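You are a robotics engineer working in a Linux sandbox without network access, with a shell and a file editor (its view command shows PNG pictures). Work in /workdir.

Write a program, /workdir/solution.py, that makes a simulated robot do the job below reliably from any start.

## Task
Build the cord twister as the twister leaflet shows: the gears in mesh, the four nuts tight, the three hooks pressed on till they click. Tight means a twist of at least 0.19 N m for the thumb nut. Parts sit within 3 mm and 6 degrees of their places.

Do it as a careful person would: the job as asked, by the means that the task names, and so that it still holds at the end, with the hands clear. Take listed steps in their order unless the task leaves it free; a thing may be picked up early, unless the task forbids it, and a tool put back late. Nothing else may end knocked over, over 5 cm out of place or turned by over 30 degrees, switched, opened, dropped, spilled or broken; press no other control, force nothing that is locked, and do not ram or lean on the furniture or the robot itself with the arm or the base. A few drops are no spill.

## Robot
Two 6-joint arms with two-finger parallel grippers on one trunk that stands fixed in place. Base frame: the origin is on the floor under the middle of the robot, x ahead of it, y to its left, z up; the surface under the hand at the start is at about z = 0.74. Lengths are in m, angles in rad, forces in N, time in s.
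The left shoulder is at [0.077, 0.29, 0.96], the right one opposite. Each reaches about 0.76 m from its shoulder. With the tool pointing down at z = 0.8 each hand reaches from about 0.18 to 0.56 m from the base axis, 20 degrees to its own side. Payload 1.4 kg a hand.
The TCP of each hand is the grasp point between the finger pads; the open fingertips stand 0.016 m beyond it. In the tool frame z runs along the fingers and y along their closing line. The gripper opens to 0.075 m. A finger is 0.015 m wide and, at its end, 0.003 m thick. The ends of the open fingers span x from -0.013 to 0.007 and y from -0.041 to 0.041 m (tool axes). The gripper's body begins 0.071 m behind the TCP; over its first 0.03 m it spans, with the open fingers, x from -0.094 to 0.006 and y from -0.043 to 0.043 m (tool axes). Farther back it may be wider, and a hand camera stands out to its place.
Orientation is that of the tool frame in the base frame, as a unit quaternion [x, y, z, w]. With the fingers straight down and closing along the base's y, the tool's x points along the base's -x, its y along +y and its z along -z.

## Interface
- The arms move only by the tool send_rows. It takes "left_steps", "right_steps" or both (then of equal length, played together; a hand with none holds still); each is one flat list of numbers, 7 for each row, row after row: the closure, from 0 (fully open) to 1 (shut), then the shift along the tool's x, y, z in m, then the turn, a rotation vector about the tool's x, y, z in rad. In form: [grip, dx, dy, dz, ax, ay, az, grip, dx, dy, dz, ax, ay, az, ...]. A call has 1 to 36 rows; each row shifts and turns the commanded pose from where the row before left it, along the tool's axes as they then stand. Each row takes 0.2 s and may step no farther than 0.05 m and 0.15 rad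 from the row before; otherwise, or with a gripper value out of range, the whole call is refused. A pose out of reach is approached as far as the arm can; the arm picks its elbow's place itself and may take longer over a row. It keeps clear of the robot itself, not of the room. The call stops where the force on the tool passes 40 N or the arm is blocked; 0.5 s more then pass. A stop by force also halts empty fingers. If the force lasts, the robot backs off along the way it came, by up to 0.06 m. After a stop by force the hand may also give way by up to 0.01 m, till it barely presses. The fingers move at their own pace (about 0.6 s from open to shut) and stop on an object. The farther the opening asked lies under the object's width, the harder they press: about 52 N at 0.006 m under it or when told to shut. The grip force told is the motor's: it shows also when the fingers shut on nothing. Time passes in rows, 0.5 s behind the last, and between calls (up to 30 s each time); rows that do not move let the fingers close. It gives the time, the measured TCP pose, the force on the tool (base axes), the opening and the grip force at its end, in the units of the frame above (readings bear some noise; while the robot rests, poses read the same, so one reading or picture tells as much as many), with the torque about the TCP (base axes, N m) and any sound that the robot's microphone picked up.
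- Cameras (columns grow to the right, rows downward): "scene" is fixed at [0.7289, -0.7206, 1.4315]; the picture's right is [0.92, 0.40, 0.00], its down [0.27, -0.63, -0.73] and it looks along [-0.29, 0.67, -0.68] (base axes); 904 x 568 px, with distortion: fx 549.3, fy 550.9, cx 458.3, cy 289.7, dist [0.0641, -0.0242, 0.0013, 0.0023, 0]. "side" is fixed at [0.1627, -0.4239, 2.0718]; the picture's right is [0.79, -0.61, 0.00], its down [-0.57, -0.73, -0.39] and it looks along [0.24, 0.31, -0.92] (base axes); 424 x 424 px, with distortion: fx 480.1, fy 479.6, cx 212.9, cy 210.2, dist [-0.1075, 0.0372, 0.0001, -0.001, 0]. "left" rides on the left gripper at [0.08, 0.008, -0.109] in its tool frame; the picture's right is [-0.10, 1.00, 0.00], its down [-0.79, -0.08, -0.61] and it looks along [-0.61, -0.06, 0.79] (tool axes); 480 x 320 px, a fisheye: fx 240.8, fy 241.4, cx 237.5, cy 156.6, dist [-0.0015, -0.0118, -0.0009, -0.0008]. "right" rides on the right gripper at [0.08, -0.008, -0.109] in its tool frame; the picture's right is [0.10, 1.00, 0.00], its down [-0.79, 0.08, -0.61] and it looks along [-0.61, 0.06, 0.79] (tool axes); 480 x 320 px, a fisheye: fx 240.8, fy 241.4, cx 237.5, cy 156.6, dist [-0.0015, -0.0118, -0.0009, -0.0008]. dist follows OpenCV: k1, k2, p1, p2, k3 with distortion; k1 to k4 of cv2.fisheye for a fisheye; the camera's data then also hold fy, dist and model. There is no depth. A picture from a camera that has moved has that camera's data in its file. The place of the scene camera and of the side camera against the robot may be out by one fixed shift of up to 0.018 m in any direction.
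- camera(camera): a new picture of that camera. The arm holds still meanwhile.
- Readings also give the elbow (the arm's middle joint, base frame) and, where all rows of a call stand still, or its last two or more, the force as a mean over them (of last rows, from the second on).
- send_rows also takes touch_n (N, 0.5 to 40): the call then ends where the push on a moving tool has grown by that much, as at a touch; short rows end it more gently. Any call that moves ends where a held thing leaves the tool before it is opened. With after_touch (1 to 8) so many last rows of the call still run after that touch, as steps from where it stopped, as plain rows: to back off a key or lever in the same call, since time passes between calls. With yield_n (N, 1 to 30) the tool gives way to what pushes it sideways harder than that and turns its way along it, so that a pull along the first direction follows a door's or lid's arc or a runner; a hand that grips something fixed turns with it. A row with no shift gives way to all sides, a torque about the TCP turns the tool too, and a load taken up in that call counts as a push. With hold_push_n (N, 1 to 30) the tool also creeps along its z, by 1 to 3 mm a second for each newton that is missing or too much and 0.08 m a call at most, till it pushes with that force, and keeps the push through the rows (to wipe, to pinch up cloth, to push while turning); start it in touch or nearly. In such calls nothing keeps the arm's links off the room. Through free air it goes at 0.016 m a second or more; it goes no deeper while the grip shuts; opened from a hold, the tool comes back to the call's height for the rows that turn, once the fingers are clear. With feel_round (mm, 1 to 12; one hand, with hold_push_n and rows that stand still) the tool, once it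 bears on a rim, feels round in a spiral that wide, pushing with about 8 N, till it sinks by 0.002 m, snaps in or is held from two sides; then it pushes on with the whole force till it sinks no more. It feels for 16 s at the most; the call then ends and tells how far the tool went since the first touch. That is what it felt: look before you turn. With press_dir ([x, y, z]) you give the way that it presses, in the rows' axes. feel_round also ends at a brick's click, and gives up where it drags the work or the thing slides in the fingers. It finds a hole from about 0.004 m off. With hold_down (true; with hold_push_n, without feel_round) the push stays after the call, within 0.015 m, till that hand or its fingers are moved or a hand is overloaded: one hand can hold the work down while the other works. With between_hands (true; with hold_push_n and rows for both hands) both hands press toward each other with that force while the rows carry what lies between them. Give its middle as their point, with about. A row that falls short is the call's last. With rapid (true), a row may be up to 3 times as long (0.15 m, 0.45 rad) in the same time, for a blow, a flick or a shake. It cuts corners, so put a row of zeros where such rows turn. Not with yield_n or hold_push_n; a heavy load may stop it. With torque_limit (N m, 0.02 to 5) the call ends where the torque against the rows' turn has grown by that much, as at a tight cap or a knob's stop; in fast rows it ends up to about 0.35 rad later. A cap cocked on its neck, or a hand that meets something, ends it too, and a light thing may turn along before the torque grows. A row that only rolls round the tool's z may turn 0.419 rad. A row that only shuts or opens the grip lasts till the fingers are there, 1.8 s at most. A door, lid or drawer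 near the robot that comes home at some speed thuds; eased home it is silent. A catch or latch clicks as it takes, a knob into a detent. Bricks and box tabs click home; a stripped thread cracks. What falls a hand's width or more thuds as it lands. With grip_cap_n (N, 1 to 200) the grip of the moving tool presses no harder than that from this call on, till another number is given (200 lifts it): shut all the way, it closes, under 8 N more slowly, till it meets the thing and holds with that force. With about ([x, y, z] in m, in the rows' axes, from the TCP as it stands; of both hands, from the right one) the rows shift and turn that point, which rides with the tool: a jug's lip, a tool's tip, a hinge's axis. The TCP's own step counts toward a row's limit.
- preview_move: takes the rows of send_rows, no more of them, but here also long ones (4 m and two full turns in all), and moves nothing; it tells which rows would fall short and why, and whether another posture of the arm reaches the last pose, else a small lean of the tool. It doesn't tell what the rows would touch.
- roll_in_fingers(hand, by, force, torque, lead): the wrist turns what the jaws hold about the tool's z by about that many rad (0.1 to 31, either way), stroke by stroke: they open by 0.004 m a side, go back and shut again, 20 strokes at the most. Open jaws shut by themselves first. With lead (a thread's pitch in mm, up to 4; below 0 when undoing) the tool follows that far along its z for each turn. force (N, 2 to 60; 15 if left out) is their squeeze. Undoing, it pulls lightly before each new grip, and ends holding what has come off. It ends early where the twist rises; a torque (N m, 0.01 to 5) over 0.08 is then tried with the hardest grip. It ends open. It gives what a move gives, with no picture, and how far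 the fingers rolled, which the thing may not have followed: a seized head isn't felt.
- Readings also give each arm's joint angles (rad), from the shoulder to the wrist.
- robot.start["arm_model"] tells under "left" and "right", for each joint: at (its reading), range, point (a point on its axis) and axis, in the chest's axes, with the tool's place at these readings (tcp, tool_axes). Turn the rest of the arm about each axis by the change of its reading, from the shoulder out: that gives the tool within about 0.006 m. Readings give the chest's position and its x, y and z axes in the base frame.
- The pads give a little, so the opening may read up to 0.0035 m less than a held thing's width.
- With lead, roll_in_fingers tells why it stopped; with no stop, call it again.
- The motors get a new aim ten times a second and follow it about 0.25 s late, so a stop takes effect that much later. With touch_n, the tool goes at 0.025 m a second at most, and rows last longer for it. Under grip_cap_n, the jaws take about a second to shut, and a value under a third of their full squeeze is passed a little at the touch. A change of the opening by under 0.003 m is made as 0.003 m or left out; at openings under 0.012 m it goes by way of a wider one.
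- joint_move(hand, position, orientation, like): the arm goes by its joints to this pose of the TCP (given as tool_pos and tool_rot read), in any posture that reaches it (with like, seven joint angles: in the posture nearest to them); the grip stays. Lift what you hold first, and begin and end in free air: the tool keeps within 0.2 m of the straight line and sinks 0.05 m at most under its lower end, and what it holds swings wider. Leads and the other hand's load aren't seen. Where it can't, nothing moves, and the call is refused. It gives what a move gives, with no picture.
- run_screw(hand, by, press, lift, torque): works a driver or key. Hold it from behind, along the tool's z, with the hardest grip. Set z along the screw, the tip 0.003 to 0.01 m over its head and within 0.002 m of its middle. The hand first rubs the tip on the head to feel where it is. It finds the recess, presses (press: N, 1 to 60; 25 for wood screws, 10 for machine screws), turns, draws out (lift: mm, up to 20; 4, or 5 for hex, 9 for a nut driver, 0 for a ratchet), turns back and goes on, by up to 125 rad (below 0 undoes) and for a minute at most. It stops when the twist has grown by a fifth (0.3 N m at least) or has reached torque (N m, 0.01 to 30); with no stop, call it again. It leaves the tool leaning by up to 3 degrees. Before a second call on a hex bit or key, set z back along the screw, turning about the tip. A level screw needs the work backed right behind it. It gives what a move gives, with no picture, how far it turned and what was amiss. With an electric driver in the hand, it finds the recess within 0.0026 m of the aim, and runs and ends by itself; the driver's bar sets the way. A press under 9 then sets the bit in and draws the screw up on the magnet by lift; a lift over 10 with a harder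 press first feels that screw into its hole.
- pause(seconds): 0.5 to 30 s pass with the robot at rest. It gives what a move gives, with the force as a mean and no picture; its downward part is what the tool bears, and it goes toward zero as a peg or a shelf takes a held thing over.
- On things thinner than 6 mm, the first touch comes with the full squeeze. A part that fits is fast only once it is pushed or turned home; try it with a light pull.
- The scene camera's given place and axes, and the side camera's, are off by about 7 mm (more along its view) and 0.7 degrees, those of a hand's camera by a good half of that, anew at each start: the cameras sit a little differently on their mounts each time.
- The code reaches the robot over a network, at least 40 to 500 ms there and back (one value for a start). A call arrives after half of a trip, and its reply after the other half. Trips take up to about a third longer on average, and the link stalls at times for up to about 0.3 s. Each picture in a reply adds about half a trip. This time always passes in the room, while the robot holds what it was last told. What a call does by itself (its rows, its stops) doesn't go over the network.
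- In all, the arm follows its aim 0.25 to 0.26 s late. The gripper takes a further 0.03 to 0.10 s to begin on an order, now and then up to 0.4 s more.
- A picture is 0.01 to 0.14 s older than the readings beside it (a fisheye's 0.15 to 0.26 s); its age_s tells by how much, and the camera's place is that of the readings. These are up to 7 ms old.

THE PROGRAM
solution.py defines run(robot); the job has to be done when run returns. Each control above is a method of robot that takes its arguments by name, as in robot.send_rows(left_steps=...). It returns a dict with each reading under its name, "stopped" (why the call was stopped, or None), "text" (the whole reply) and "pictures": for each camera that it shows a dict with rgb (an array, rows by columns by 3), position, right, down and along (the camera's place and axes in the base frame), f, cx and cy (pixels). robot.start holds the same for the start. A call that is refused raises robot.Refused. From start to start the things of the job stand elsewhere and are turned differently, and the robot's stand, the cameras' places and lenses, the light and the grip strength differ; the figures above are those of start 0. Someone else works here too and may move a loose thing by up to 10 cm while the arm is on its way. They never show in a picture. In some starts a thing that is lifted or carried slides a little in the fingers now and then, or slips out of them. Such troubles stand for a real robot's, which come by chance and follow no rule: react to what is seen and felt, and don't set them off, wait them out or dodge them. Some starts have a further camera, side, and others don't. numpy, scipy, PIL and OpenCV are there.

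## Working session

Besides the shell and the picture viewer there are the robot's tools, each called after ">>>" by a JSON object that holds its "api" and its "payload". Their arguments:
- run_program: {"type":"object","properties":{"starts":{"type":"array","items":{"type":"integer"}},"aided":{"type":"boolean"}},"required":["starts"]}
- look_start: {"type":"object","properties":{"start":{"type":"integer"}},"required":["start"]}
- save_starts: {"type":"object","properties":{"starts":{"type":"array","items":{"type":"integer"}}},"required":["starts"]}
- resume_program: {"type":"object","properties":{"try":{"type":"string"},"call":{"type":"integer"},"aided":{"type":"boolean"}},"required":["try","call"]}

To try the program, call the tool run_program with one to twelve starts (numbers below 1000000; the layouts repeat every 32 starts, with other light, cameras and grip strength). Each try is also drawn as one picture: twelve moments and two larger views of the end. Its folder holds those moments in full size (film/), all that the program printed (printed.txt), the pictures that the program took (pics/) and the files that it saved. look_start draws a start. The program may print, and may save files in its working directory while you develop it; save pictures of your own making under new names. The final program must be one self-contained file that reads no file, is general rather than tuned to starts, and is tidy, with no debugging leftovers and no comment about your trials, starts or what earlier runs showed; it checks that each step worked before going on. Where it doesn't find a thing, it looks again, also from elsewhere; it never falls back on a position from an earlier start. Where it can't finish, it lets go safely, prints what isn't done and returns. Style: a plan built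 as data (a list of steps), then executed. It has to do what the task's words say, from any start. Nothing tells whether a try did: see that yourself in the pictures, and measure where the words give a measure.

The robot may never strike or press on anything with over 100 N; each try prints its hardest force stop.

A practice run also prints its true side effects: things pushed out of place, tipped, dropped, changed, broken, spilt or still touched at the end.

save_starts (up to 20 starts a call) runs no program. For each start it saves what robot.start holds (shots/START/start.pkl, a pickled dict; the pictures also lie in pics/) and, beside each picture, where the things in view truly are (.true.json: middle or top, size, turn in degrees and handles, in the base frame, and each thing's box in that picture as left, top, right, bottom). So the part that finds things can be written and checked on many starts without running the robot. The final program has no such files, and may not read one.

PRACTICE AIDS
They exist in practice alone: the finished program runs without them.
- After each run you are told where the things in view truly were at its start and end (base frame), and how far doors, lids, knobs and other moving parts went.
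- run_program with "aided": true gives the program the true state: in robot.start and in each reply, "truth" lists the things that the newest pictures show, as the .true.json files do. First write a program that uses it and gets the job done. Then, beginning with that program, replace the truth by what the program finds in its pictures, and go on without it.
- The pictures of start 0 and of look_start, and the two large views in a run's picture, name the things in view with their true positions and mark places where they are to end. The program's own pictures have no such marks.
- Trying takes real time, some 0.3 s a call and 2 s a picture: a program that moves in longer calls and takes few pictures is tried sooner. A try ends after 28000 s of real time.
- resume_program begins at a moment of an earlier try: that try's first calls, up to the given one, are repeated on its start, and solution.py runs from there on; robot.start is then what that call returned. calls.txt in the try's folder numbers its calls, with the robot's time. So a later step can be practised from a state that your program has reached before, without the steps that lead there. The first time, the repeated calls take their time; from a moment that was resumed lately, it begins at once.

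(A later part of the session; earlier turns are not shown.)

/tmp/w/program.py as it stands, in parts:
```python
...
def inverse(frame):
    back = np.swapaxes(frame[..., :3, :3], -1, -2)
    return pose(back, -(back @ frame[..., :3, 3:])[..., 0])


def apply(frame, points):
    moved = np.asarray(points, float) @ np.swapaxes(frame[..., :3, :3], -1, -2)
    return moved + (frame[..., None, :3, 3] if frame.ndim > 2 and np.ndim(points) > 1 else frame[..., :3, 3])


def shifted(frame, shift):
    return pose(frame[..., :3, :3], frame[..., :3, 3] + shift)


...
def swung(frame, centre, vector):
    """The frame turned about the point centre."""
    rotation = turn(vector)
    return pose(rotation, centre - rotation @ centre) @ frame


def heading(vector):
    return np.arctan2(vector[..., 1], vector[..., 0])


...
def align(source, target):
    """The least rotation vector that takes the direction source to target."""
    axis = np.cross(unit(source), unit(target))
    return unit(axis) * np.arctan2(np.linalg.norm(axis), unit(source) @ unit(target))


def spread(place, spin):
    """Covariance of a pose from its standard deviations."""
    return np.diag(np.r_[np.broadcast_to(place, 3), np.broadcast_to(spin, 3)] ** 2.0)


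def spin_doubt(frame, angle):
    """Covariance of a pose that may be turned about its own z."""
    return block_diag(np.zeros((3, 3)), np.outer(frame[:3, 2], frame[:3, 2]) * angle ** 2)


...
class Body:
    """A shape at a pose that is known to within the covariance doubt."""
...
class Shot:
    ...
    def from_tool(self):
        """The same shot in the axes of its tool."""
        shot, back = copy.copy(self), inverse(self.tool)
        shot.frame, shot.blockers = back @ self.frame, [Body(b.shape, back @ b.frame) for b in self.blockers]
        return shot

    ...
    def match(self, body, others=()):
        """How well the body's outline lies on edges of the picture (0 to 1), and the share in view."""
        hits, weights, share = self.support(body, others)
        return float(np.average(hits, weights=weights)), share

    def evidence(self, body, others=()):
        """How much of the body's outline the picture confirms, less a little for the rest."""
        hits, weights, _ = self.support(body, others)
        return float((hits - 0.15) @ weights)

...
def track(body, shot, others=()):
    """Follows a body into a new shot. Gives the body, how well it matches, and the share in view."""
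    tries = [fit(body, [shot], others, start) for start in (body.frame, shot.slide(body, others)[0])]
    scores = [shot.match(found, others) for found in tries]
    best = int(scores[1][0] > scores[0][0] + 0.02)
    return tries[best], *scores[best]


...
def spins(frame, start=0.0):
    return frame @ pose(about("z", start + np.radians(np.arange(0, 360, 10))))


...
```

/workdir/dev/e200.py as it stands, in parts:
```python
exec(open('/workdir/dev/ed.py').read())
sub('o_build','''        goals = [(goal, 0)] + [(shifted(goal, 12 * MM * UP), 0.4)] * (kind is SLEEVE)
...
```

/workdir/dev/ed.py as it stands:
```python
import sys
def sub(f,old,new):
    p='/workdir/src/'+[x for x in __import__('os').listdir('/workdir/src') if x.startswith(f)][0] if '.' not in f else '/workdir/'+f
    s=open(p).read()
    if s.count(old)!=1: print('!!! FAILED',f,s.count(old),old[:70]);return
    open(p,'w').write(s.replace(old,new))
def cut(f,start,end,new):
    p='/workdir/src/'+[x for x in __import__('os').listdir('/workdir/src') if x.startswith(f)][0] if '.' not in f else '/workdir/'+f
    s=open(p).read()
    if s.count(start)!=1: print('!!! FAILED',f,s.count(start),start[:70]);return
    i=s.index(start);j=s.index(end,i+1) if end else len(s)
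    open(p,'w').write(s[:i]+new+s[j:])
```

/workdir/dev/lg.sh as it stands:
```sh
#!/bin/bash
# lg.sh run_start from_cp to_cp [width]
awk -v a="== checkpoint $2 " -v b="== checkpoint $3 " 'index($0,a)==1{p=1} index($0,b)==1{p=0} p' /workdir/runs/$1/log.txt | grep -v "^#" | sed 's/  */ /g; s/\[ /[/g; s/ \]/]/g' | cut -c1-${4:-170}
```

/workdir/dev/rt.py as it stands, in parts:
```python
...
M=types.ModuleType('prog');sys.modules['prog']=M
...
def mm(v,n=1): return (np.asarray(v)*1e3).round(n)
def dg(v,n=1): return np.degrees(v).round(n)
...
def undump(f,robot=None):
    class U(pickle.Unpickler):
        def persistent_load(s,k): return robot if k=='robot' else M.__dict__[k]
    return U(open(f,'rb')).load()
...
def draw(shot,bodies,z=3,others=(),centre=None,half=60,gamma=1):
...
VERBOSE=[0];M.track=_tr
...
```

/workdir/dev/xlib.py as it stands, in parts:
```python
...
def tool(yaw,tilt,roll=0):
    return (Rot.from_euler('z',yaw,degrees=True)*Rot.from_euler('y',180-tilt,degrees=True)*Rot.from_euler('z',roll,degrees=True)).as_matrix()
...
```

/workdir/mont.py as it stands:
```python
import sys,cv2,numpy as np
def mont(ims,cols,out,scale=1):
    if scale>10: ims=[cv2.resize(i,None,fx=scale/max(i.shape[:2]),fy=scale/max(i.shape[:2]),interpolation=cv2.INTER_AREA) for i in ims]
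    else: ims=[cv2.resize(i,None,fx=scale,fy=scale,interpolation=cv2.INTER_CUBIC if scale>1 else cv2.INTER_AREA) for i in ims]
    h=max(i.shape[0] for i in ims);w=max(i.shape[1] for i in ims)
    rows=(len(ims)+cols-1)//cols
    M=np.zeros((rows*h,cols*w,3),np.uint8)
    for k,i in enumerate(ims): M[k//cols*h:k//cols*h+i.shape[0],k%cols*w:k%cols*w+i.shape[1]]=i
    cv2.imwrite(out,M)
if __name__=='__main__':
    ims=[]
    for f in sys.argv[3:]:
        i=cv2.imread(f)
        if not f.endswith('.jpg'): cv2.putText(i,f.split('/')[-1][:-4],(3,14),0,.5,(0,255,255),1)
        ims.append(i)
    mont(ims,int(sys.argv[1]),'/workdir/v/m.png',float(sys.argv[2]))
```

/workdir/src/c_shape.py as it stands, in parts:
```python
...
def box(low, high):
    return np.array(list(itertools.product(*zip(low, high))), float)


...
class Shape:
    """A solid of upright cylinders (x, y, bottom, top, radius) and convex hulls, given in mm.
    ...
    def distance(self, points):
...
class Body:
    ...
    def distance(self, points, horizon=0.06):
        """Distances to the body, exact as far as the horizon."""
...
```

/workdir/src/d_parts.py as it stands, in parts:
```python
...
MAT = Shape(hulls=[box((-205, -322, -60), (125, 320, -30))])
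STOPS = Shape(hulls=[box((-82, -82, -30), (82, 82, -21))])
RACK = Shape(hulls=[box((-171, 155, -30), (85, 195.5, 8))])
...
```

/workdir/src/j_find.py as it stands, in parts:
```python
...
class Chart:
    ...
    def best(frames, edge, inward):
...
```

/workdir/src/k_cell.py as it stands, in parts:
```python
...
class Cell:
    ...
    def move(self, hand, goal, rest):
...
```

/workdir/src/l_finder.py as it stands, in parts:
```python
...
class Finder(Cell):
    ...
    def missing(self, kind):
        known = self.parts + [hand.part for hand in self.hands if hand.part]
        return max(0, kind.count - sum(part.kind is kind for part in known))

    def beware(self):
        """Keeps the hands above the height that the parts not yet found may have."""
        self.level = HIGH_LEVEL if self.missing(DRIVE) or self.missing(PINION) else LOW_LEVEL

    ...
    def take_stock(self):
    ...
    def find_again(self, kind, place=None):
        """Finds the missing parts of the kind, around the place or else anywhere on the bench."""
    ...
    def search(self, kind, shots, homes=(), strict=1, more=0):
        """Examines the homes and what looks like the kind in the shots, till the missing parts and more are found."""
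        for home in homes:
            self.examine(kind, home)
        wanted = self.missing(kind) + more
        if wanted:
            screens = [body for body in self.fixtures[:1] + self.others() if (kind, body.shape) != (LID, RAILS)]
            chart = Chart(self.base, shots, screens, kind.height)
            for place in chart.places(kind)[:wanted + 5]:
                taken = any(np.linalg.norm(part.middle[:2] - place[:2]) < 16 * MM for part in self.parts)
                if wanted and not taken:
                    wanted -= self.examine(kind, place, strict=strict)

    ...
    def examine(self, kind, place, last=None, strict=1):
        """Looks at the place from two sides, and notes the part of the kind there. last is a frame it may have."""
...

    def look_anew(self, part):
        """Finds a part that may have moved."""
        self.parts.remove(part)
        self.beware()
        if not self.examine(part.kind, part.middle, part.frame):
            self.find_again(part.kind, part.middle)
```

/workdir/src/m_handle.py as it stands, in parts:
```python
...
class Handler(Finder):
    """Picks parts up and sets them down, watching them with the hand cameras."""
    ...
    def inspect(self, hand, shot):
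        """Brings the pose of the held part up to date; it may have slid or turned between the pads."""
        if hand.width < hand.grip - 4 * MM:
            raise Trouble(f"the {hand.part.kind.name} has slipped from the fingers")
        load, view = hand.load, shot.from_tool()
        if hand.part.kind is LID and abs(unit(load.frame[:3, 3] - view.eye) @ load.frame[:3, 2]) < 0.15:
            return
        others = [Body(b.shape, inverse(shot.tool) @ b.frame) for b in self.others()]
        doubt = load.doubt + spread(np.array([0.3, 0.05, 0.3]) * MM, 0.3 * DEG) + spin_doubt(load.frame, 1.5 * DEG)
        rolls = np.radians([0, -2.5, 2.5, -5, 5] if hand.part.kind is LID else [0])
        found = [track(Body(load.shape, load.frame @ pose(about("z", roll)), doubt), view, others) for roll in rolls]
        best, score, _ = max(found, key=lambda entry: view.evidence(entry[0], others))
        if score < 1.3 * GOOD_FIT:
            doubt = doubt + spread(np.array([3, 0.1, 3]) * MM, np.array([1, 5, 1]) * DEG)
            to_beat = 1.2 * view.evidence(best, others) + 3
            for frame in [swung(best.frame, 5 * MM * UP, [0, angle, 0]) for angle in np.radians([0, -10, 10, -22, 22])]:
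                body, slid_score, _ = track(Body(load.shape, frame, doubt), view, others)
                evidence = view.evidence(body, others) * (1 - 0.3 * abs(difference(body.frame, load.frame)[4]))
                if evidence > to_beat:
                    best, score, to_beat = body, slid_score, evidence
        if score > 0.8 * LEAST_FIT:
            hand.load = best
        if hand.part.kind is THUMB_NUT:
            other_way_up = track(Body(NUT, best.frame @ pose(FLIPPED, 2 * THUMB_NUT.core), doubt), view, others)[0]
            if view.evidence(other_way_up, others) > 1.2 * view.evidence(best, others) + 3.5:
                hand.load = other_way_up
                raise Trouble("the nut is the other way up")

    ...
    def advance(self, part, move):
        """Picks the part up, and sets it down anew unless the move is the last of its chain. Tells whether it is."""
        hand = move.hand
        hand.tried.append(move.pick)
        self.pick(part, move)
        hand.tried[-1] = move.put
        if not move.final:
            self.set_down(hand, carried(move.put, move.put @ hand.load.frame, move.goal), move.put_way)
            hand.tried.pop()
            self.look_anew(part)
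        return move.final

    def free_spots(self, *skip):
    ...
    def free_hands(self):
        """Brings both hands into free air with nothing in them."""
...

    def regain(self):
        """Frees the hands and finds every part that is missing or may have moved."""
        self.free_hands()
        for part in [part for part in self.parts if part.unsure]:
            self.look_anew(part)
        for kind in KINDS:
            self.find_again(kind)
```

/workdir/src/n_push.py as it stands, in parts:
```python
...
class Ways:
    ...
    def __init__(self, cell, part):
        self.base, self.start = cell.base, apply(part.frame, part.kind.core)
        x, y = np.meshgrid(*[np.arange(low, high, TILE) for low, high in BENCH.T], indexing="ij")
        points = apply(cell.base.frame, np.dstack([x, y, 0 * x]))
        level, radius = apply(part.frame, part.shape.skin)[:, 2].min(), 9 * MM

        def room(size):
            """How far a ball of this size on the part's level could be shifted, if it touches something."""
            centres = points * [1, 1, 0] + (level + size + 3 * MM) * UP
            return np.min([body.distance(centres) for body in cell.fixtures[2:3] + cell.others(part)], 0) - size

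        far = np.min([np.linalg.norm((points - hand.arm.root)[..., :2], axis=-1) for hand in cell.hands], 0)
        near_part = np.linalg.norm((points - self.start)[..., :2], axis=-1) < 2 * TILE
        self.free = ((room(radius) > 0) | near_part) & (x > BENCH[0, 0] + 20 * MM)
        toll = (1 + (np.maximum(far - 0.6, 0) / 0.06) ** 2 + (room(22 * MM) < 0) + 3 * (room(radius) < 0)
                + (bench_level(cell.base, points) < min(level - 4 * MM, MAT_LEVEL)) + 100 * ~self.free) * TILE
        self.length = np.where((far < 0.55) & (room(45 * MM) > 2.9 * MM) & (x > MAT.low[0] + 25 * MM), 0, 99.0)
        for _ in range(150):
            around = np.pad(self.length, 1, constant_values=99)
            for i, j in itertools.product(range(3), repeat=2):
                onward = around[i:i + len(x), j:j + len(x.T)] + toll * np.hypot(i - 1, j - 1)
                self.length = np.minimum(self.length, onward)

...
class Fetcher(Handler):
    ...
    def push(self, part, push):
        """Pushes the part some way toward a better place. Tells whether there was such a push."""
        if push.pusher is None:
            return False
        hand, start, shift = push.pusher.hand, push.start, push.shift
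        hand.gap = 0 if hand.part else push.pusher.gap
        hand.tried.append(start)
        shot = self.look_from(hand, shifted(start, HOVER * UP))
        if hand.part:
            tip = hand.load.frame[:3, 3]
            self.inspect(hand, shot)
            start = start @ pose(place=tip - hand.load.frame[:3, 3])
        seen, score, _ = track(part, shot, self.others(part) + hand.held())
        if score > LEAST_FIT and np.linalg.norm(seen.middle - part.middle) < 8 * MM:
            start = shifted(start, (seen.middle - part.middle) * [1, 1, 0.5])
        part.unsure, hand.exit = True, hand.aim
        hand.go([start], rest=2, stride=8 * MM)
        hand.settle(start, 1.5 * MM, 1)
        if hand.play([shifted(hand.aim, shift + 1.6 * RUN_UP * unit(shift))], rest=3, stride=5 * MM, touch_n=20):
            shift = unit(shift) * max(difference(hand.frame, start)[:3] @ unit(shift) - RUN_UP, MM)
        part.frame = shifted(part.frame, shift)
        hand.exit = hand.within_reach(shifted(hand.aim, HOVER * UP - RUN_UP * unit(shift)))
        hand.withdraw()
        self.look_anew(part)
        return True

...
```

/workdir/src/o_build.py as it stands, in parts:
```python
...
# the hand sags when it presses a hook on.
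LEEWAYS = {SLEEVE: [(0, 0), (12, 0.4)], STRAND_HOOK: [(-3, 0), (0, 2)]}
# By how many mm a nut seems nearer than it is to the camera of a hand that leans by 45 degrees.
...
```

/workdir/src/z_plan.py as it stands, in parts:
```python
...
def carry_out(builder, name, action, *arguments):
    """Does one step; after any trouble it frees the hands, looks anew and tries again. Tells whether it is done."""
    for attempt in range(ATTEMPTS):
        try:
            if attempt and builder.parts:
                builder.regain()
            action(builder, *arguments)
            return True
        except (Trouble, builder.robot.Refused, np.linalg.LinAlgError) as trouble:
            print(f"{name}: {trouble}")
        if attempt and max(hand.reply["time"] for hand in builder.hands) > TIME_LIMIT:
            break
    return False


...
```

```bash
cd /workdir && python mont.py 5 250 runs/041_start85/ov/{151,152,153,154,156,157,158,160,163,164}.jpg; bash dev/lg.sh 041_start85 18 19 150 | head -8;  bash dev/lg.sh 041_start85 17 18 150 | grep "PLAN\|IDENT"; grep "IDENT.*hook" runs/041_start85/log.txt | cut -c1-170 | tail -8
```

```text
== checkpoint 18 call 722 press hook 2 on real 1322 cpu 149 MB 466
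 PLAN hook at [384. 279. 757.] spots 0 0.2s -> left cost 7.2 w 17 tilt 50>-40 final True to [575. 155. 819.]
 PLAN hook at [633. 382. 757.] spots 0 0.6s -> left cost 3.4 w 17 tilt -15>75 final True to [575. 155. 819.]
 track150 HOOK sc 0.37 sh 1.00 moved [0.1 3.8 -1.9]mm [-0. -0.1 -1.5]deg sd [0.4 0.5 2.3] at [635.6 405.5 754.9]
 track151 HOOK sc 0.40 sh 1.00 moved [-0.1 0.2 0.4]mm [-0. 0.2 0.3]deg sd [0.3 0.4 1.6] at [635.5 405.7 755.3]
 track152 HOOK sc 0.21 sh 1.00 moved [-0.1 -0.1 -0.]mm [-0.1 0.1 -0.1]deg sd [0.3 0.4 1.4] at [635.3 405.6 755.3]
 INSPECT ov153 sc 0.32 sh 0.76 moved [0.1 0.1 0.1]mm [0.2 -0.6 -0.2]deg at [9.2 0.1 18.2] tilt 89.2 TRUE [-4. -8. 0.] tilt 90 yaw 174.0
 INSPECT ov154 sc 0.39 sh 0.76 moved [-0.1 -0.1 -0.2]mm [-0.1 0.1 0.]deg at [9.1 0.1 18.1] tilt 0.1 TRUE [-5. -5. 1.] tilt 1 yaw 14.0
 PLAN hook at [588. 226. 756.] spots 0 0.4s -> left cost 1.9 w 17 tilt -10>80 final True to [636. 121. 819.]
  IDENT ov[29, 30] hook at [588. 226. 755.] asked [593. 214. 756.] sc 0.67 tilt 89.0 head 102.0 4.9s TRUE [-5. -3.  1.] tilt 90 yaw 11.0
  IDENT ov[31, 32] hook at [384. 279. 757.] asked [394. 268. 756.] sc 0.54 tilt 90.0 head 145.0 4.3s TRUE [-4. -3. -1.] tilt 90 yaw 54.0
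  IDENT ov[33, 34] hook at [707. 366. 757.] asked [701. 375. 756.] sc 0.48 tilt 90.0 head -62.0 3.5s TRUE [ -4. -10.  -1.] tilt 90 yaw -153.0
  IDENT ov[35, 36, 37] hook at [707. 364. 758.] asked [707. 366. 756.] sc 0.53 tilt 89.0 head -63.0 5.2s TRUE [-4. -8. -2.] tilt 90 yaw -153.0
  IDENT ov[48, 49] hook at [622. 391. 772.] asked [605. 391. 756.] sc 0.41 tilt 45.0 head -129.0 3.5s TRUE [  7. -14. -16.] tilt 90 yaw 172.0
  IDENT ov[50, 51, 52] hook at [633. 382. 757.] asked [622. 391. 756.] sc 0.49 tilt 90.0 head -96.0 4.7s TRUE [-4. -5. -1.] tilt 90 yaw 172.0
  IDENT ov[178, 179] hook at [428.  -7. 767.] asked [427.  -8. 756.] sc 0.65 tilt 2.0 head 25.0 3.3s TRUE [-8. -3.  2.] tilt 0 yaw -59.0
  IDENT ov[191, 192] hook at [424. 121. 763.] asked [422. 127. 756.] sc 0.60 tilt 3.0 head -59.0 3.3s TRUE [-6. -3.  6.] tilt 0 yaw 27.0
```

View /workdir/v/m.png

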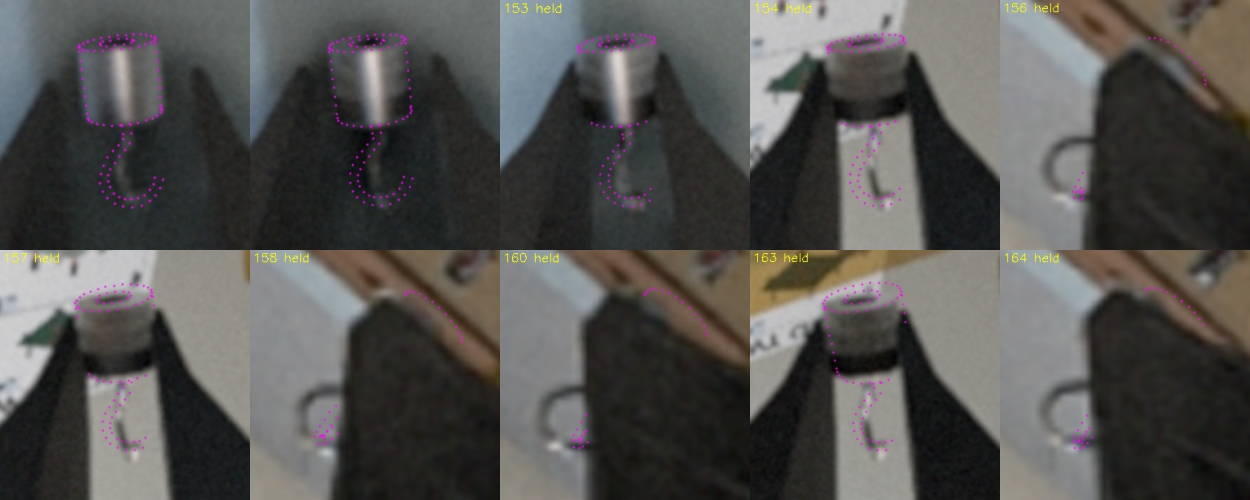

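```bash
cd /workdir && cat > dev/e201.py <<'E'
exec(open('/workdir/dev/ed.py').read())
sub('o_build','STRAND_HOOK: [(-3, 0), (0, 2)]}','STRAND_HOOK: [(-3, 0), (0, 4)]}')
sub('m_handle','''            for frame in [swung(best.frame, 5 * MM * UP, [0, angle, 0]) for angle in np.radians([0, -10, 10, -22, 22])]:
''','''            frames = [swung(best.frame, 5 * MM * UP, [0, angle, 0]) for angle in np.radians([0, -10, 10, -22, 22])]
            for frame in frames + [*spins(best.frame)[4::4]] * (hand.part.kind is STRAND_HOOK):
''')
E
python dev/e201.py; cat dev/off.py | head -30; cat src/e_vision.py
```

```text
import os;os.makedirs('/tmp/w',exist_ok=True);os.chdir('/tmp/w')
exec(open('/workdir/dev/rt.py').read())
def upright_crop(s,c,half,n=200,gamma=.75):
    w=unit(c-s.eye);r=unit(np.cross(w,UP));d=np.cross(w,r)
    xs=np.linspace(-half,half,n);Y,X=np.meshgrid(xs,xs,indexing='ij')
    im=s.sample(s.pixels(c+X[...,None]*r+Y[...,None]*d),s.rgb,cv2.INTER_CUBIC)[:,:,::-1].copy()
    im=(255*(im/255.)**gamma).astype(np.uint8)
    cv2.putText(im,'%d'%np.degrees(np.arcsin(-w[2])),(2,12),0,.4,(0,255,255));return im

# ---------------------------------------------------------------- pictures

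# How many pixels white spreads into black in a picture.
BLOOM = 0.7


class Shot:
    """One picture with its lens, the camera's pose and the bodies of the hand that took it."""

    def __init__(self, picture):
        self.rgb = np.asarray(picture["rgb"])
        self.focal = np.array([picture["f"], picture.get("fy", picture["f"])], float)
        self.centre = np.array([picture["cx"], picture["cy"]], float)
        self.lens = np.array(picture.get("dist", np.zeros(5)), float)
        self.fisheye = picture.get("model") == "fisheye"
        axes = np.array([picture["right"], picture["down"], picture["along"]], float).T
        self.told = pose(Rotation.from_matrix(axes).as_matrix(), picture["position"])
        self.frame, self.blockers = self.told, []
        self.prepare()

    def prepare(self):
        self.image = cv2.GaussianBlur(self.rgb.astype(np.float32), (0, 0), 0.7)
        across, down = (cv2.Sobel(self.image, cv2.CV_32F, *order, scale=1 / 8) for order in ((1, 0), (0, 1)))
        xx, xy, yy = (across * across).sum(2), (across * down).sum(2), (down * down).sum(2)
        self.grain = np.sqrt(np.median(xx + yy))
        self.slant = np.dstack([xx - yy, 2 * xy]) / (xx + yy + (3 + 2 * self.grain) ** 2)[..., None]

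    @property
    def eye(self):
        return self.frame[:3, 3]

    def from_tool(self):
        """The same shot in the axes of its tool."""
        shot, back = copy.copy(self), inverse(self.tool)
        shot.frame, shot.blockers = back @ self.frame, [Body(b.shape, back @ b.frame) for b in self.blockers]
        return shot

    def pixels(self, points):
        local = (np.asarray(points) - self.eye) @ self.frame[:3, :3]
        x, y, z = np.moveaxis(local, -1, 0)
        k = self.lens
        if self.fisheye:
            radius = np.hypot(x, y) + 1e-12
            angle = np.arctan2(radius, z)
            square = np.minimum(angle * angle, 2)
            gain = angle * (1 + square * (k[0] + square * (k[1] + square * (k[2] + square * k[3])))) / radius
            return np.stack([x * gain, y * gain], -1) * self.focal + self.centre
        x, y = x / np.maximum(z, 1e-3), y / np.maximum(z, 1e-3)
        square = np.minimum(x * x + y * y, 1.5)
        gain = 1 + square * (k[0] + square * (k[1] + square * k[4]))
        return np.stack([x * gain + 2 * k[2] * x * y + k[3] * (square + 2 * x * x),
                         y * gain + 2 * k[3] * x * y + k[2] * (square + 2 * y * y)], -1) * self.focal + self.centre

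    def rays(self, pixels):
        matrix = np.array([[self.focal[0], 0, self.centre[0]], [0, self.focal[1], self.centre[1]], [0, 0, 1]])
        straighten = cv2.fisheye.undistortPoints if self.fisheye else cv2.undistortPoints
        flat = straighten(np.array(pixels, float).reshape(-1, 1, 2), matrix, self.lens).reshape(-1, 2)
        return unit(np.c_[flat, np.ones(len(flat))]) @ self.frame[:3, :3].T

    def on_level(self, pixels, z):
        rays = self.rays(pixels)
        return self.eye + rays * ((z - self.eye[2]) / np.minimum(rays[:, 2], -0.02))[:, None]

    def shows(self, points, others=(), grown=-0.2 * MM):
        """Which points are inside the picture and behind neither the hand nor the other bodies."""
        pixels = self.pixels(points)
        seen = ((pixels > 3) & (pixels < np.array(self.rgb.shape[1::-1]) - 4)).all(1)
        if self.fisheye:
            seen &= np.linalg.norm((pixels - self.centre) / self.focal, axis=1) < 1
        for body, margin in [(b, 1.5 * MM) for b in self.blockers] + [(b, grown) for b in others]:
            if seen.any():
                rays, centre = points[seen] - self.eye, body.middle - self.eye
                along = np.clip(rays @ centre / (rays * rays).sum(1), 0, 1)
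                near = np.linalg.norm(along[:, None] * rays - centre, axis=1) < body.shape.radius + 2 * abs(margin)
                if near.any():
                    near = np.flatnonzero(seen)[near]
                    seen[near] = ~body.hides(self.eye, points[near], grown=margin)
        return seen

    def sample(self, pixels, image=None, smooth=cv2.INTER_LINEAR):
        image = self.image if image is None else image
        pixels = np.asarray(pixels, np.float32)
        flat = pixels.reshape(-1, 1, 2) if pixels.ndim < 3 else pixels
        values = cv2.remap(image, flat, None, smooth, borderMode=cv2.BORDER_REPLICATE)
        return values.reshape(pixels.shape[:-1] + image.shape[2:])

    def outline(self, body, others=()):
        """The body's visible edge points, their pixels and edge normals, and the share in view."""
        eye = apply(inverse(body.frame), self.eye)
        local, directions = body.shape.edges(eye)
        facing = ~body.shape.hides(eye, local)
        local, directions = local[facing], directions[facing]
        seen = self.shows(apply(body.frame, local), others)
        local, directions = local[seen], directions[seen]
        pixels = self.pixels(apply(body.frame, local))
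        along = unit(self.pixels(apply(body.frame, local + 1e-4 * directions)) - pixels)
        return local, pixels, np.c_[-along[:, 1], along[:, 0]], seen.mean()

    def agreement(self, pixels, normals):
        """Per edge point, from 1 on an edge that runs the right way to -1 on one that runs across."""
        double = np.c_[normals[:, 0] ** 2 - normals[:, 1] ** 2, 2 * normals[:, 0] * normals[:, 1]]
        return (self.sample(pixels, self.slant) * double).sum(-1)

    def nearest_edges(self, pixels, normals, sigma):
        """Offsets to the likeliest edge along each normal, and how much each one counts."""
        steps = np.arange(-np.ceil(2.5 * sigma) - 0.5, np.ceil(2.5 * sigma) + 0.51, 0.5)
        lines = pixels[:, None] + steps[:, None] * normals[:, None]
        along = np.c_[normals[:, 1], -normals[:, 0]][:, None]
        colour = sum(self.sample(lines + k * along, smooth=cv2.INTER_CUBIC) for k in (-1, 0, 1)) / 3
        slope, steps = np.linalg.norm(colour[:, 2:] - colour[:, :-2], axis=2), steps[1:-1]
        peak = (slope[:, 1:-1] >= slope[:, :-2]) & (slope[:, 1:-1] > slope[:, 2:])
        score = peak * np.minimum(slope[:, 1:-1], 25) * np.exp(-0.5 * (steps[1:-1] / sigma) ** 2)
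        row, best = np.arange(len(pixels)), score.argmax(1) + 1
        before, top, after = slope[row, best - 1], slope[row, best], slope[row, best + 1]
        offsets = steps[best] + np.clip(0.25 * (before - after) / np.minimum(before - 2 * top + after, -1e-6), -1, 1)
        behind, ahead = (colour[row, np.clip(best + 1 + k, 0, len(steps) + 1)].mean(1) + 5 for k in (-3, 3))
        offsets = offsets + BLOOM * (ahead - behind) / (ahead + behind)
        return offsets, (score.max(1) > 0) * np.clip((top - 1 - self.grain) / 8, 0, 1)

    def hits(self, pixels, normals):
        """Per edge point, how well it lies on an edge of the picture (0 to 1)."""
        offsets, weights = self.nearest_edges(pixels, normals, 1.0)
        straight = self.agreement(pixels + offsets[:, None] * normals, normals)
        return weights * np.exp(-(offsets / 1.1) ** 2) * np.clip(straight * 2, 0, 1)

    def support(self, body, others):
        """How well the points of the body's outline lie on edges, what each of them counts, and the share in view."""
        _, pixels, normals, share = self.outline(body, others)
        if len(pixels) < 8:
            return np.zeros(1), np.full(1, 1e-9), 0.0
        _, cell, crowd = np.unique(np.round(pixels / 3) @ [1, 1000], return_inverse=True, return_counts=True)
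        return self.hits(pixels, normals), 1 / crowd[cell], share

    def match(self, body, others=()):
        """How well the body's outline lies on edges of the picture (0 to 1), and the share in view."""
        hits, weights, share = self.support(body, others)
        return float(np.average(hits, weights=weights)), share

    def evidence(self, body, others=()):
        """How much of the body's outline the picture confirms, less a little for the rest."""
        hits, weights, _ = self.support(body, others)
        return float((hits - 0.15) @ weights)

    def slide(self, body, others=()):
        """The body's frame, moved across the line of sight within its doubt to where it fits best, and that fit."""
        _, pixels, normals, _ = self.outline(body, others)
        if len(pixels) < 8:
            return body.frame, 0.0
        middle = body.middle
        _, gain = jacobian(lambda step: self.pixels(middle + step), np.zeros(3))
        blur = gain @ body.doubt[:3, :3] @ gain.T + 0.01 * np.eye(2)
        reach = np.minimum(np.ceil(3 * np.sqrt(np.diag(blur) + 1)), 30)
        thin = slice(None, None, 1 + len(pixels) // 120)
        best = np.zeros(2)
        for xs, ys in ([np.arange(-r, r + 1, 2.0) for r in reach], [(-1, 0, 1)] * 2):
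            shifts = best + np.stack(grid(xs, ys), -1)
            score = self.agreement(pixels[thin] + shifts[:, None], normals[thin]).mean(1)
            score -= 0.012 * (shifts @ np.linalg.inv(blur + np.eye(2)) * shifts).sum(1)
            best = shifts[score.argmax()]
        return shifted(body.frame, body.doubt[:3, :3] @ gain.T @ np.linalg.solve(blur, best)), float(score.max())


def fit(body, shots, others=(), start=None, sigmas=(2.5, 1.8, 1.3, 1.0, 1.0), noise=1.2):
    """The body's pose and doubt after matching its edges in the shots, weighed against what was known."""
    moved = Body(body.shape, body.frame if start is None else start)
    known = np.linalg.inv(body.doubt)
    normal = known
    for sigma in sigmas:
        found = []
        for shot in shots:
            local, pixels, normals, _ = shot.outline(moved, others)
            if len(local) >= 8:
                offsets, weights = shot.nearest_edges(pixels, normals, sigma)
                targets = pixels + offsets[:, None] * normals
                weights = weights * np.clip(0.3 + 1.5 * shot.agreement(targets, normals), 0.05, 1)
                found.append((shot, local, normals, targets, weights))
        for _ in range(2):
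            normal, pull = known, known @ difference(moved.frame, body.frame)
            for shot, local, normals, targets, weights in found:
                points = apply(moved.frame, local)
                miss, slope = jacobian(lambda s: ((shot.pixels(points + s) - targets) * normals).sum(1), np.zeros(3))
                slope = np.c_[slope, np.cross(points - moved.frame[:3, 3], slope)]
                weights = weights / (1 + (miss / (0.5 * sigma)) ** 2) / noise ** 2
                normal, pull = normal + slope.T @ (weights[:, None] * slope), pull + slope.T @ (weights * miss)
            moved.frame = nudged(moved.frame, -np.linalg.solve(normal, pull))
    moved.doubt = np.linalg.inv(normal)
    return moved


def track(body, shot, others=()):
    """Follows a body into a new shot. Gives the body, how well it matches, and the share in view."""
    tries = [fit(body, [shot], others, start) for start in (body.frame, shot.slide(body, others)[0])]
    scores = [shot.match(found, others) for found in tries]
    best = int(scores[1][0] > scores[0][0] + 0.02)
    return tries[best], *scores[best]
```

```bash
cd /workdir && cat > dev/t94.py <<'E'
exec(open('/workdir/dev/off.py').read())
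import glob,types
VERBOSE[0]=0
n=ch=0
for f in sorted(glob.glob('/workdir/runs/04[01]_start*/ins/*.pkl')):
    load,kind,shot,others,T=undump(f,None)
    if kind is not STRAND_HOOK: continue
    res=[]
    for on in (0,1):
        sp=M.spins
        if not on: M.spins=lambda fr:[]
        h=types.SimpleNamespace(width=.017,grip=.017,load=load,part=types.SimpleNamespace(kind=kind));c=types.SimpleNamespace(others=lambda:others)
        M.Handler.inspect(c,h,shot);M.spins=sp
        v=shot.from_tool();o=[Body(b.shape,inverse(shot.tool)@b.frame) for b in others]
        res.append((h.load,v.match(h.load,o),v.evidence(h.load,o)))
    n+=1
    if not np.allclose(res[0][0].frame,res[1][0].frame):
        ch+=1;a,b=res[0][0].frame,res[1][0].frame
        t=min([t for t in T if t['name']=='strand hook'],key=lambda t:np.linalg.norm(np.array(t['centre'])-apply(shot.tool,load.middle)))
        yaw=lambda F:dg(heading((shot.tool@F)[:3,0]),0)
        print(f.split('/')[3],f[-7:-4],'sc %.2f>%.2f ev %.0f>%.0f'%(res[0][1][0],res[1][1][0],res[0][2],res[1][2]),'shift',mm(b[:3,3]-a[:3,3]),'axis',dg(np.linalg.norm(align(a[:3,2],b[:3,2]))),'yaw',yaw(a),'>',yaw(b),'true',t['yaw'],t['tilt'])
print(n,ch)
E
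python dev/t94.py
```

```text
040_start78 157 sc 0.43>0.71 ev 13>26 shift [ 0.5  0.  -0.7] axis 0.3 yaw 91.0 > 96.0 true 92.0 90
040_start81 135 sc 0.61>0.59 ev 16>16 shift [ 1.5 -0.  -1.9] axis 14.1 yaw -72.0 > 127.0 true -75.0 1
040_start89 170 sc 0.29>0.47 ev 8>15 shift [ 0.3 -0.   0.9] axis 2.1 yaw 150.0 > 152.0 true 153.0 87
040_start95 150 sc 0.46>0.67 ev 20>33 shift [ 0.5 -0.1 -0. ] axis 0.9 yaw -13.0 > 165.0 true 177.0 93
041_start69 138 sc 0.44>0.62 ev 23>32 shift [-0.  -0.   0.3] axis 1.1 yaw -155.0 > 177.0 true 22.0 90
041_start69 141 sc 0.38>0.60 ev 9>17 shift [-0.7 -0.1 -0.4] axis 1.3 yaw 71.0 > -89.0 true -80.0 1
041_start69 143 sc 0.39>0.59 ev 10>19 shift [ 0.3 -0.   0.7] axis 2.1 yaw 73.0 > -47.0 true -80.0 0
041_start85 154 sc 0.39>0.58 ev 15>27 shift [ 0.5 -0.1 -0.9] axis 1.4 yaw -69.0 > 11.0 true 14.0 1
041_start85 155 sc 0.38>0.60 ev 14>27 shift [ 0.2 -0.1 -0.4] axis 0.9 yaw -69.0 > 11.0 true 14.0 1
041_start85 157 sc 0.35>0.55 ev 14>23 shift [ 0.2 -0.2  0.5] axis 14.6 yaw -68.0 > 14.0 true 14.0 1
041_start85 159 sc 0.30>0.44 ev 11>18 shift [-1.3 -0.4  1.8] axis 1.9 yaw -68.0 > 12.0 true 14.0 7
041_start85 161 sc 0.31>0.42 ev 12>18 shift [ 0.5 -0.2 -2.2] axis 5.3 yaw -68.0 > 173.0 true 14.0 8
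041_start85 163 sc 0.26>0.40 ev 8>17 shift [ 1.5 -0.8 -0.3] axis 2.0 yaw -69.0 > 11.0 true 14.0 9
041_start85 165 sc 0.36>0.43 ev 15>19 shift [ 0.7 -0.1 -1.4] axis 1.7 yaw -70.0 > -149.0 true 14.0 9
041_start85 167 sc 0.39>0.55 ev 17>27 shift [-0.8 -0.2  1.3] axis 2.0 yaw -71.0 > 7.0 true 13.0 5
041_start85 169 sc 0.39>0.53 ev 18>26 shift [-0.8 -0.2  1.4] axis 1.8 yaw -72.0 > 6.0 true 14.0 5
041_start85 171 sc 0.39>0.53 ev 17>26 shift [-0.8 -0.2  1.4] axis 2.0 yaw -73.0 > 5.0 true 14.0 5
041_start85 175 sc 0.37>0.51 ev 16>25 shift [-0.6 -0.2  0.9] axis 1.8 yaw -74.0 > 4.0 true 14.0 5
041_start85 177 sc 0.37>0.49 ev 16>24 shift [-0.7 -0.1  1.2] axis 2.0 yaw -74.0 > 4.0 true 14.0 5
041_start94 186 sc 0.61>0.60 ev 18>19 shift [-1.1 -0.   1.2] axis 9.1 yaw -41.0 > 158.0 true -44.0 1
041_start94 188 sc 0.55>0.67 ev 24>34 shift [-0.7 -0.1  0.4] axis 5.7 yaw -41.0 > 157.0 true -44.0 4
266 21
```

```bash
cd /workdir && cat > dev/t95.py <<'E'
exec(open('/workdir/dev/off.py').read())
import glob,types
VERBOSE[0]=0
ims=[]
for f in ['040_start81/ins/135','041_start94/ins/186','041_start94/ins/188','041_start69/ins/143']:
    load,kind,shot,others,T=undump('/workdir/runs/'+f+'.pkl',None)
    for on in (0,1):
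        sp=M.spins
        if not on: M.spins=lambda fr:[]
        h=types.SimpleNamespace(width=.017,grip=.017,load=load,part=types.SimpleNamespace(kind=kind));c=types.SimpleNamespace(others=lambda:others)
        M.Handler.inspect(c,h,shot);M.spins=sp
        v=shot.from_tool();o=[Body(b.shape,inverse(shot.tool)@b.frame) for b in others]
        print(f,on,'tilt',dg(np.arccos((shot.tool@h.load.frame)[2,2])),'before',dg(np.arccos((shot.tool@load.frame)[2,2])))
        half=int(.03*240/np.linalg.norm(load.middle-v.eye))
        im=draw(v,[h.load],5,o,centre=load.middle,half=half,gamma=.75);cv2.imwrite(f'/tmp/w/h{len(ims)}.jpg',im);ims.append(0)
E
python dev/t95.py; python mont.py 4 300 /tmp/w/h{0,1,2,3,4,5,6,7}.jpg
```

```text
040_start81/ins/135 0 tilt 11.0 before 0.2
040_start81/ins/135 1 tilt 3.2 before 0.2
041_start94/ins/186 0 tilt 4.6 before 0.5
041_start94/ins/186 1 tilt 4.6 before 0.5
041_start94/ins/188 0 tilt 0.5 before 0.1
041_start94/ins/188 1 tilt 5.2 before 0.1
041_start69/ins/143 0 tilt 0.5 before 0.3
041_start69/ins/143 1 tilt 2.5 before 0.3
```

View /workdir/v/m.png

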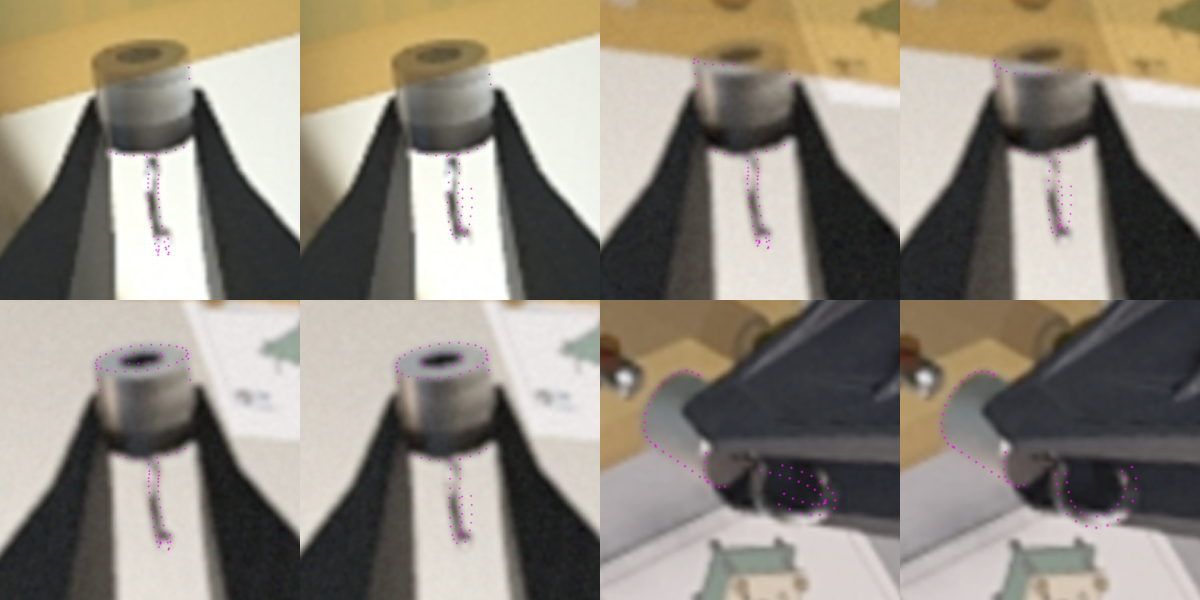

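```bash
cd /workdir && cat > dev/e202.py <<'E'
exec(open('/workdir/dev/ed.py').read())
cut('m_handle','''            doubt = doubt + spread(np.array([3, 0.1, 3])''','''                evidence = view.evidence(body''','''            spun = doubt + spin_doubt(load.frame, 20 * DEG)
            guesses = [(frame, spun) for frame in spins(load.frame)[4::4] if hand.part.kind is STRAND_HOOK]
            doubt = doubt + spread(np.array([3, 0.1, 3]) * MM, np.array([1, 5, 1]) * DEG)
            guesses += [(swung(best.frame, 5 * MM * UP, [0, angle * DEG, 0]), doubt) for angle in (0, -10, 10, -22, 22)]
            to_beat = 1.2 * view.evidence(best, others) + 3
            for guess in guesses:
                body, slid_score, _ = track(Body(load.shape, *guess), view, others)
''')
E
python dev/e202.py; python dev/t94.py; python dev/chk.py
```

```text
040_start78 157 sc 0.43>0.67 ev 13>24 shift [-0.  -0.1  0. ] axis 0.5 yaw 91.0 > 102.0 true 92.0 90
040_start81 135 sc 0.61>0.61 ev 16>16 shift [ 1.7 -0.1 -2.5] axis 11.2 yaw -72.0 > 121.0 true -75.0 1
040_start89 170 sc 0.29>0.54 ev 8>20 shift [-0.  -0.  -0.1] axis 0.5 yaw 150.0 > 151.0 true 153.0 87
040_start95 150 sc 0.46>0.62 ev 20>30 shift [ 0.1 -0.  -0. ] axis 0.2 yaw -13.0 > 160.0 true 177.0 93
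041_start69 138 sc 0.44>0.61 ev 23>31 shift [-0.1 -0.  -0.1] axis 0.2 yaw -155.0 > 24.0 true 22.0 90
041_start69 139 sc 0.50>0.65 ev 27>36 shift [ 0.   0.  -0.1] axis 0.2 yaw 70.0 > 118.0 true -79.0 1
041_start69 141 sc 0.38>0.49 ev 9>16 shift [ 0.2  0.  -0. ] axis 0.2 yaw 71.0 > -51.0 true -80.0 1
041_start69 143 sc 0.39>0.59 ev 10>19 shift [-0.1 -0.   0.2] axis 0.7 yaw 73.0 > -79.0 true -80.0 0
041_start85 154 sc 0.39>0.55 ev 15>25 shift [-0.  -0.   0.1] axis 0.4 yaw -69.0 > 8.0 true 14.0 1
041_start85 155 sc 0.38>0.58 ev 14>26 shift [-0.  -0.   0.1] axis 0.3 yaw -69.0 > 9.0 true 14.0 1
041_start85 157 sc 0.35>0.45 ev 14>20 shift [ 0.3 -0.2 -1.7] axis 7.8 yaw -68.0 > 34.0 true 14.0 1
041_start85 159 sc 0.30>0.39 ev 11>17 shift [-0.4 -0.4  0.1] axis 1.8 yaw -68.0 > 179.0 true 14.0 7
041_start85 161 sc 0.31>0.33 ev 12>13 shift [ 1.  -0.3 -2.1] axis 1.0 yaw -68.0 > -30.0 true 14.0 8
041_start85 163 sc 0.26>0.38 ev 8>18 shift [ 0.8 -0.7  0.8] axis 0.9 yaw -69.0 > -115.0 true 14.0 9
041_start85 175 sc 0.37>0.48 ev 16>23 shift [-0.1 -0.1 -0. ] axis 0.9 yaw -74.0 > -1.0 true 14.0 5
266 15
undefined {}
unused []
self.x undefined set()
attrs unused set()
long [] lines 2577
```

```bash
cd /workdir && cat > dev/e203.py <<'E'
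exec(open('/workdir/dev/ed.py').read())
sub('d_parts','STOPS = Shape(hulls=[box((-82, -82, -30), (82, 82, -21))])','STOPS = Shape(hulls=[box((-82, -82, -30), (82, 82, -21)), box((-75, -75, -30), (75, 75, -9))])')
sub('n_push','''        toll = (1 + (np.maximum(far - 0.6, 0) / 0.06) ** 2 + (room(22 * MM) < 0) + 3 * (room(radius) < 0)
''','''        by_base = (abs(x) < 85 * MM) & (abs(y) < 105 * MM)
        toll = (1 + (np.maximum(far - 0.6, 0) / 0.06) ** 2 + (room(22 * MM) < 0) + 3 * (room(radius) < 0) + 2 * by_base
''')
sub('n_push','''        part.frame = shifted(part.frame, shift)
''','''        swept = part.middle + np.outer(np.linspace(0, 1, 9), shift)
        for other in self.parts:
            other.unsure |= not other.seat and other.distance(swept).min() < part.shape.radius + 8 * MM
        part.frame = shifted(part.frame, shift)
''')
sub('n_push','''        self.look_anew(part)
        return True
''','''        self.review()
        return True
''')
sub('l_finder','''        for home in homes:
''','''        for home in homes if self.missing(kind) else []:
''')
sub('l_finder','''    def look_anew(self, part):
        """Finds a part that may have moved."""
        self.parts.remove(part)
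        self.beware()
        if not self.examine(part.kind, part.middle, part.frame):
            self.find_again(part.kind, part.middle)
''','''    def review(self):
        """Finds the parts that may have moved; those that are hard to mistake go first."""
        for part in [part for kind in KINDS for part in self.parts if part.kind is kind and part.unsure]:
            self.parts.remove(part)
            self.beware()
            if not self.examine(part.kind, part.middle, part.frame):
                self.find_again(part.kind, part.middle)
''')
sub('m_handle','''            self.look_anew(part)
        return move.final''','''            self.review()
        return move.final''')
sub('m_handle','''    def regain(self):
        """Frees the hands and finds every part that is missing or may have moved."""
        self.free_hands()
        for part in [part for part in self.parts if part.unsure]:
            self.look_anew(part)
''','''    def regain(self, afresh=False):
        """Frees the hands and finds every part that is missing or may have moved; afresh, every loose part."""
        self.free_hands()
        if afresh:
            self.parts = [part for part in self.parts if part.seat]
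            self.take_stock()
        self.review()
''')
sub('z_plan','builder.regain()','builder.regain(afresh=attempt % 3 == 0)')
E
python dev/e203.py; python dev/chk.py; grep -n "look_anew\|unsure" src/*.py; cat src/c_shape.py | sed -n 60,122p
```

```text
undefined {}
unused []
self.x undefined set()
attrs unused set()
long [] lines 2584
src/i_grasp.py:219:    """A part of the kit. seat is where it has been fitted, and unsure tells that it may have moved."""
src/i_grasp.py:223:        self.kind, self.seat, self.unsure = kind, None, False
src/l_finder.py:113:        for part in [part for kind in KINDS for part in self.parts if part.kind is kind and part.unsure]:
src/m_handle.py:30:        part.unsure = True
src/m_handle.py:100:        part.frame, part.unsure = hand.frame @ hand.load.frame, True
src/n_push.py:158:        part.unsure, hand.exit = True, hand.aim
src/n_push.py:165:            other.unsure |= not other.seat and other.distance(swept).min() < part.shape.radius + 8 * MM
src/o_build.py:66:        part.seat, part.unsure = seat, False
src/o_build.py:248:        part.seat, part.unsure = seat, False
src/o_build.py:337:                nut.seat, nut.unsure = None, True
            offset = eye[:2] - (x, y)
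            half = np.arccos(min(radius / (np.linalg.norm(offset) + 1e-9), 1))
            count = max(2, int((top - low) / (2 * MM)))
            z = low + (np.arange(count) + 0.5) * (top - low) / count
            for angle in heading(offset) + np.array([-half, half]):
                found.append(np.c_[0 * z + x + radius * np.cos(angle), 0 * z + y + radius * np.sin(angle),
                                   z, 0 * z, 0 * z, 0 * z + 1])
        found = np.vstack(found)
        return found[:, :3], found[:, 3:]

    def hides(self, eye, points, grown=-0.2 * MM):
        """Which of the points lie behind the solid, seen from eye."""
        ray = points - eye
        ray = np.where(abs(ray) < 1e-9, 1e-9, ray)
        hidden = np.zeros(len(points), bool)
        for x, y, low, top, radius in self.cylinders:
            offset = eye[:2] - (x, y)
            a, b = (ray[:, :2] ** 2).sum(1), ray[:, :2] @ offset
            square = b * b - a * (offset @ offset - (radius + grown) ** 2)
            root = np.sqrt(np.maximum(square, 0))
            ends = np.sort((np.array([low - grown, top + grown]) - eye[2]) / ray[:, 2:], axis=1)
            enter, leave = np.maximum((-b - root) / a, ends[:, 0]), np.minimum((-b + root) / a, ends[:, 1])
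            hidden |= (square > 0) & (np.maximum(enter, 0) < np.minimum(leave, 1))
        for planes in self.hulls:
            slope = ray @ planes[:, :3].T
            slope = np.where(abs(slope) < 1e-12, 1e-12, slope)
            cut = (grown - planes[:, :3] @ eye - planes[:, 3]) / slope
            hidden |= np.where(slope < 0, cut, 0).max(1) < np.where(slope > 0, cut, 1).min(1).clip(None, 1)
        return hidden

    def distance(self, points):
        nearest = np.full(len(points), 1.0)
        for x, y, low, top, radius in self.cylinders:
            out = np.hypot(points[:, 0] - x, points[:, 1] - y) - radius
            over = np.maximum(low - points[:, 2], points[:, 2] - top)
            nearest = np.minimum(nearest, np.where((out > 0) & (over > 0), np.hypot(out, over), np.maximum(out, over)))
        for planes in self.hulls:
            nearest = np.minimum(nearest, (points @ planes[:, :3].T + planes[:, 3]).max(1))
        return nearest


class Body:
    """A shape at a pose that is known to within the covariance doubt."""

    def __init__(self, shape, frame, doubt=None):
        self.shape, self.frame, self.doubt = shape, frame, doubt

    @property
    def middle(self):
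        return apply(self.frame, self.shape.middle)

    def hides(self, eye, points, **grown):
        back = inverse(self.frame)
        return self.shape.hides(apply(back, eye), apply(back, points), **grown)

    def distance(self, points, horizon=0.06):
        """Distances to the body, exact as far as the horizon."""
        local, shape = apply(inverse(self.frame), points), self.shape.bulk
        near = ((local > shape.low - horizon) & (local < shape.high + horizon)).all(-1)
        found = np.full(near.shape, horizon)
        found[near] = np.minimum(shape.distance(local[near]), horizon)
        return found
```

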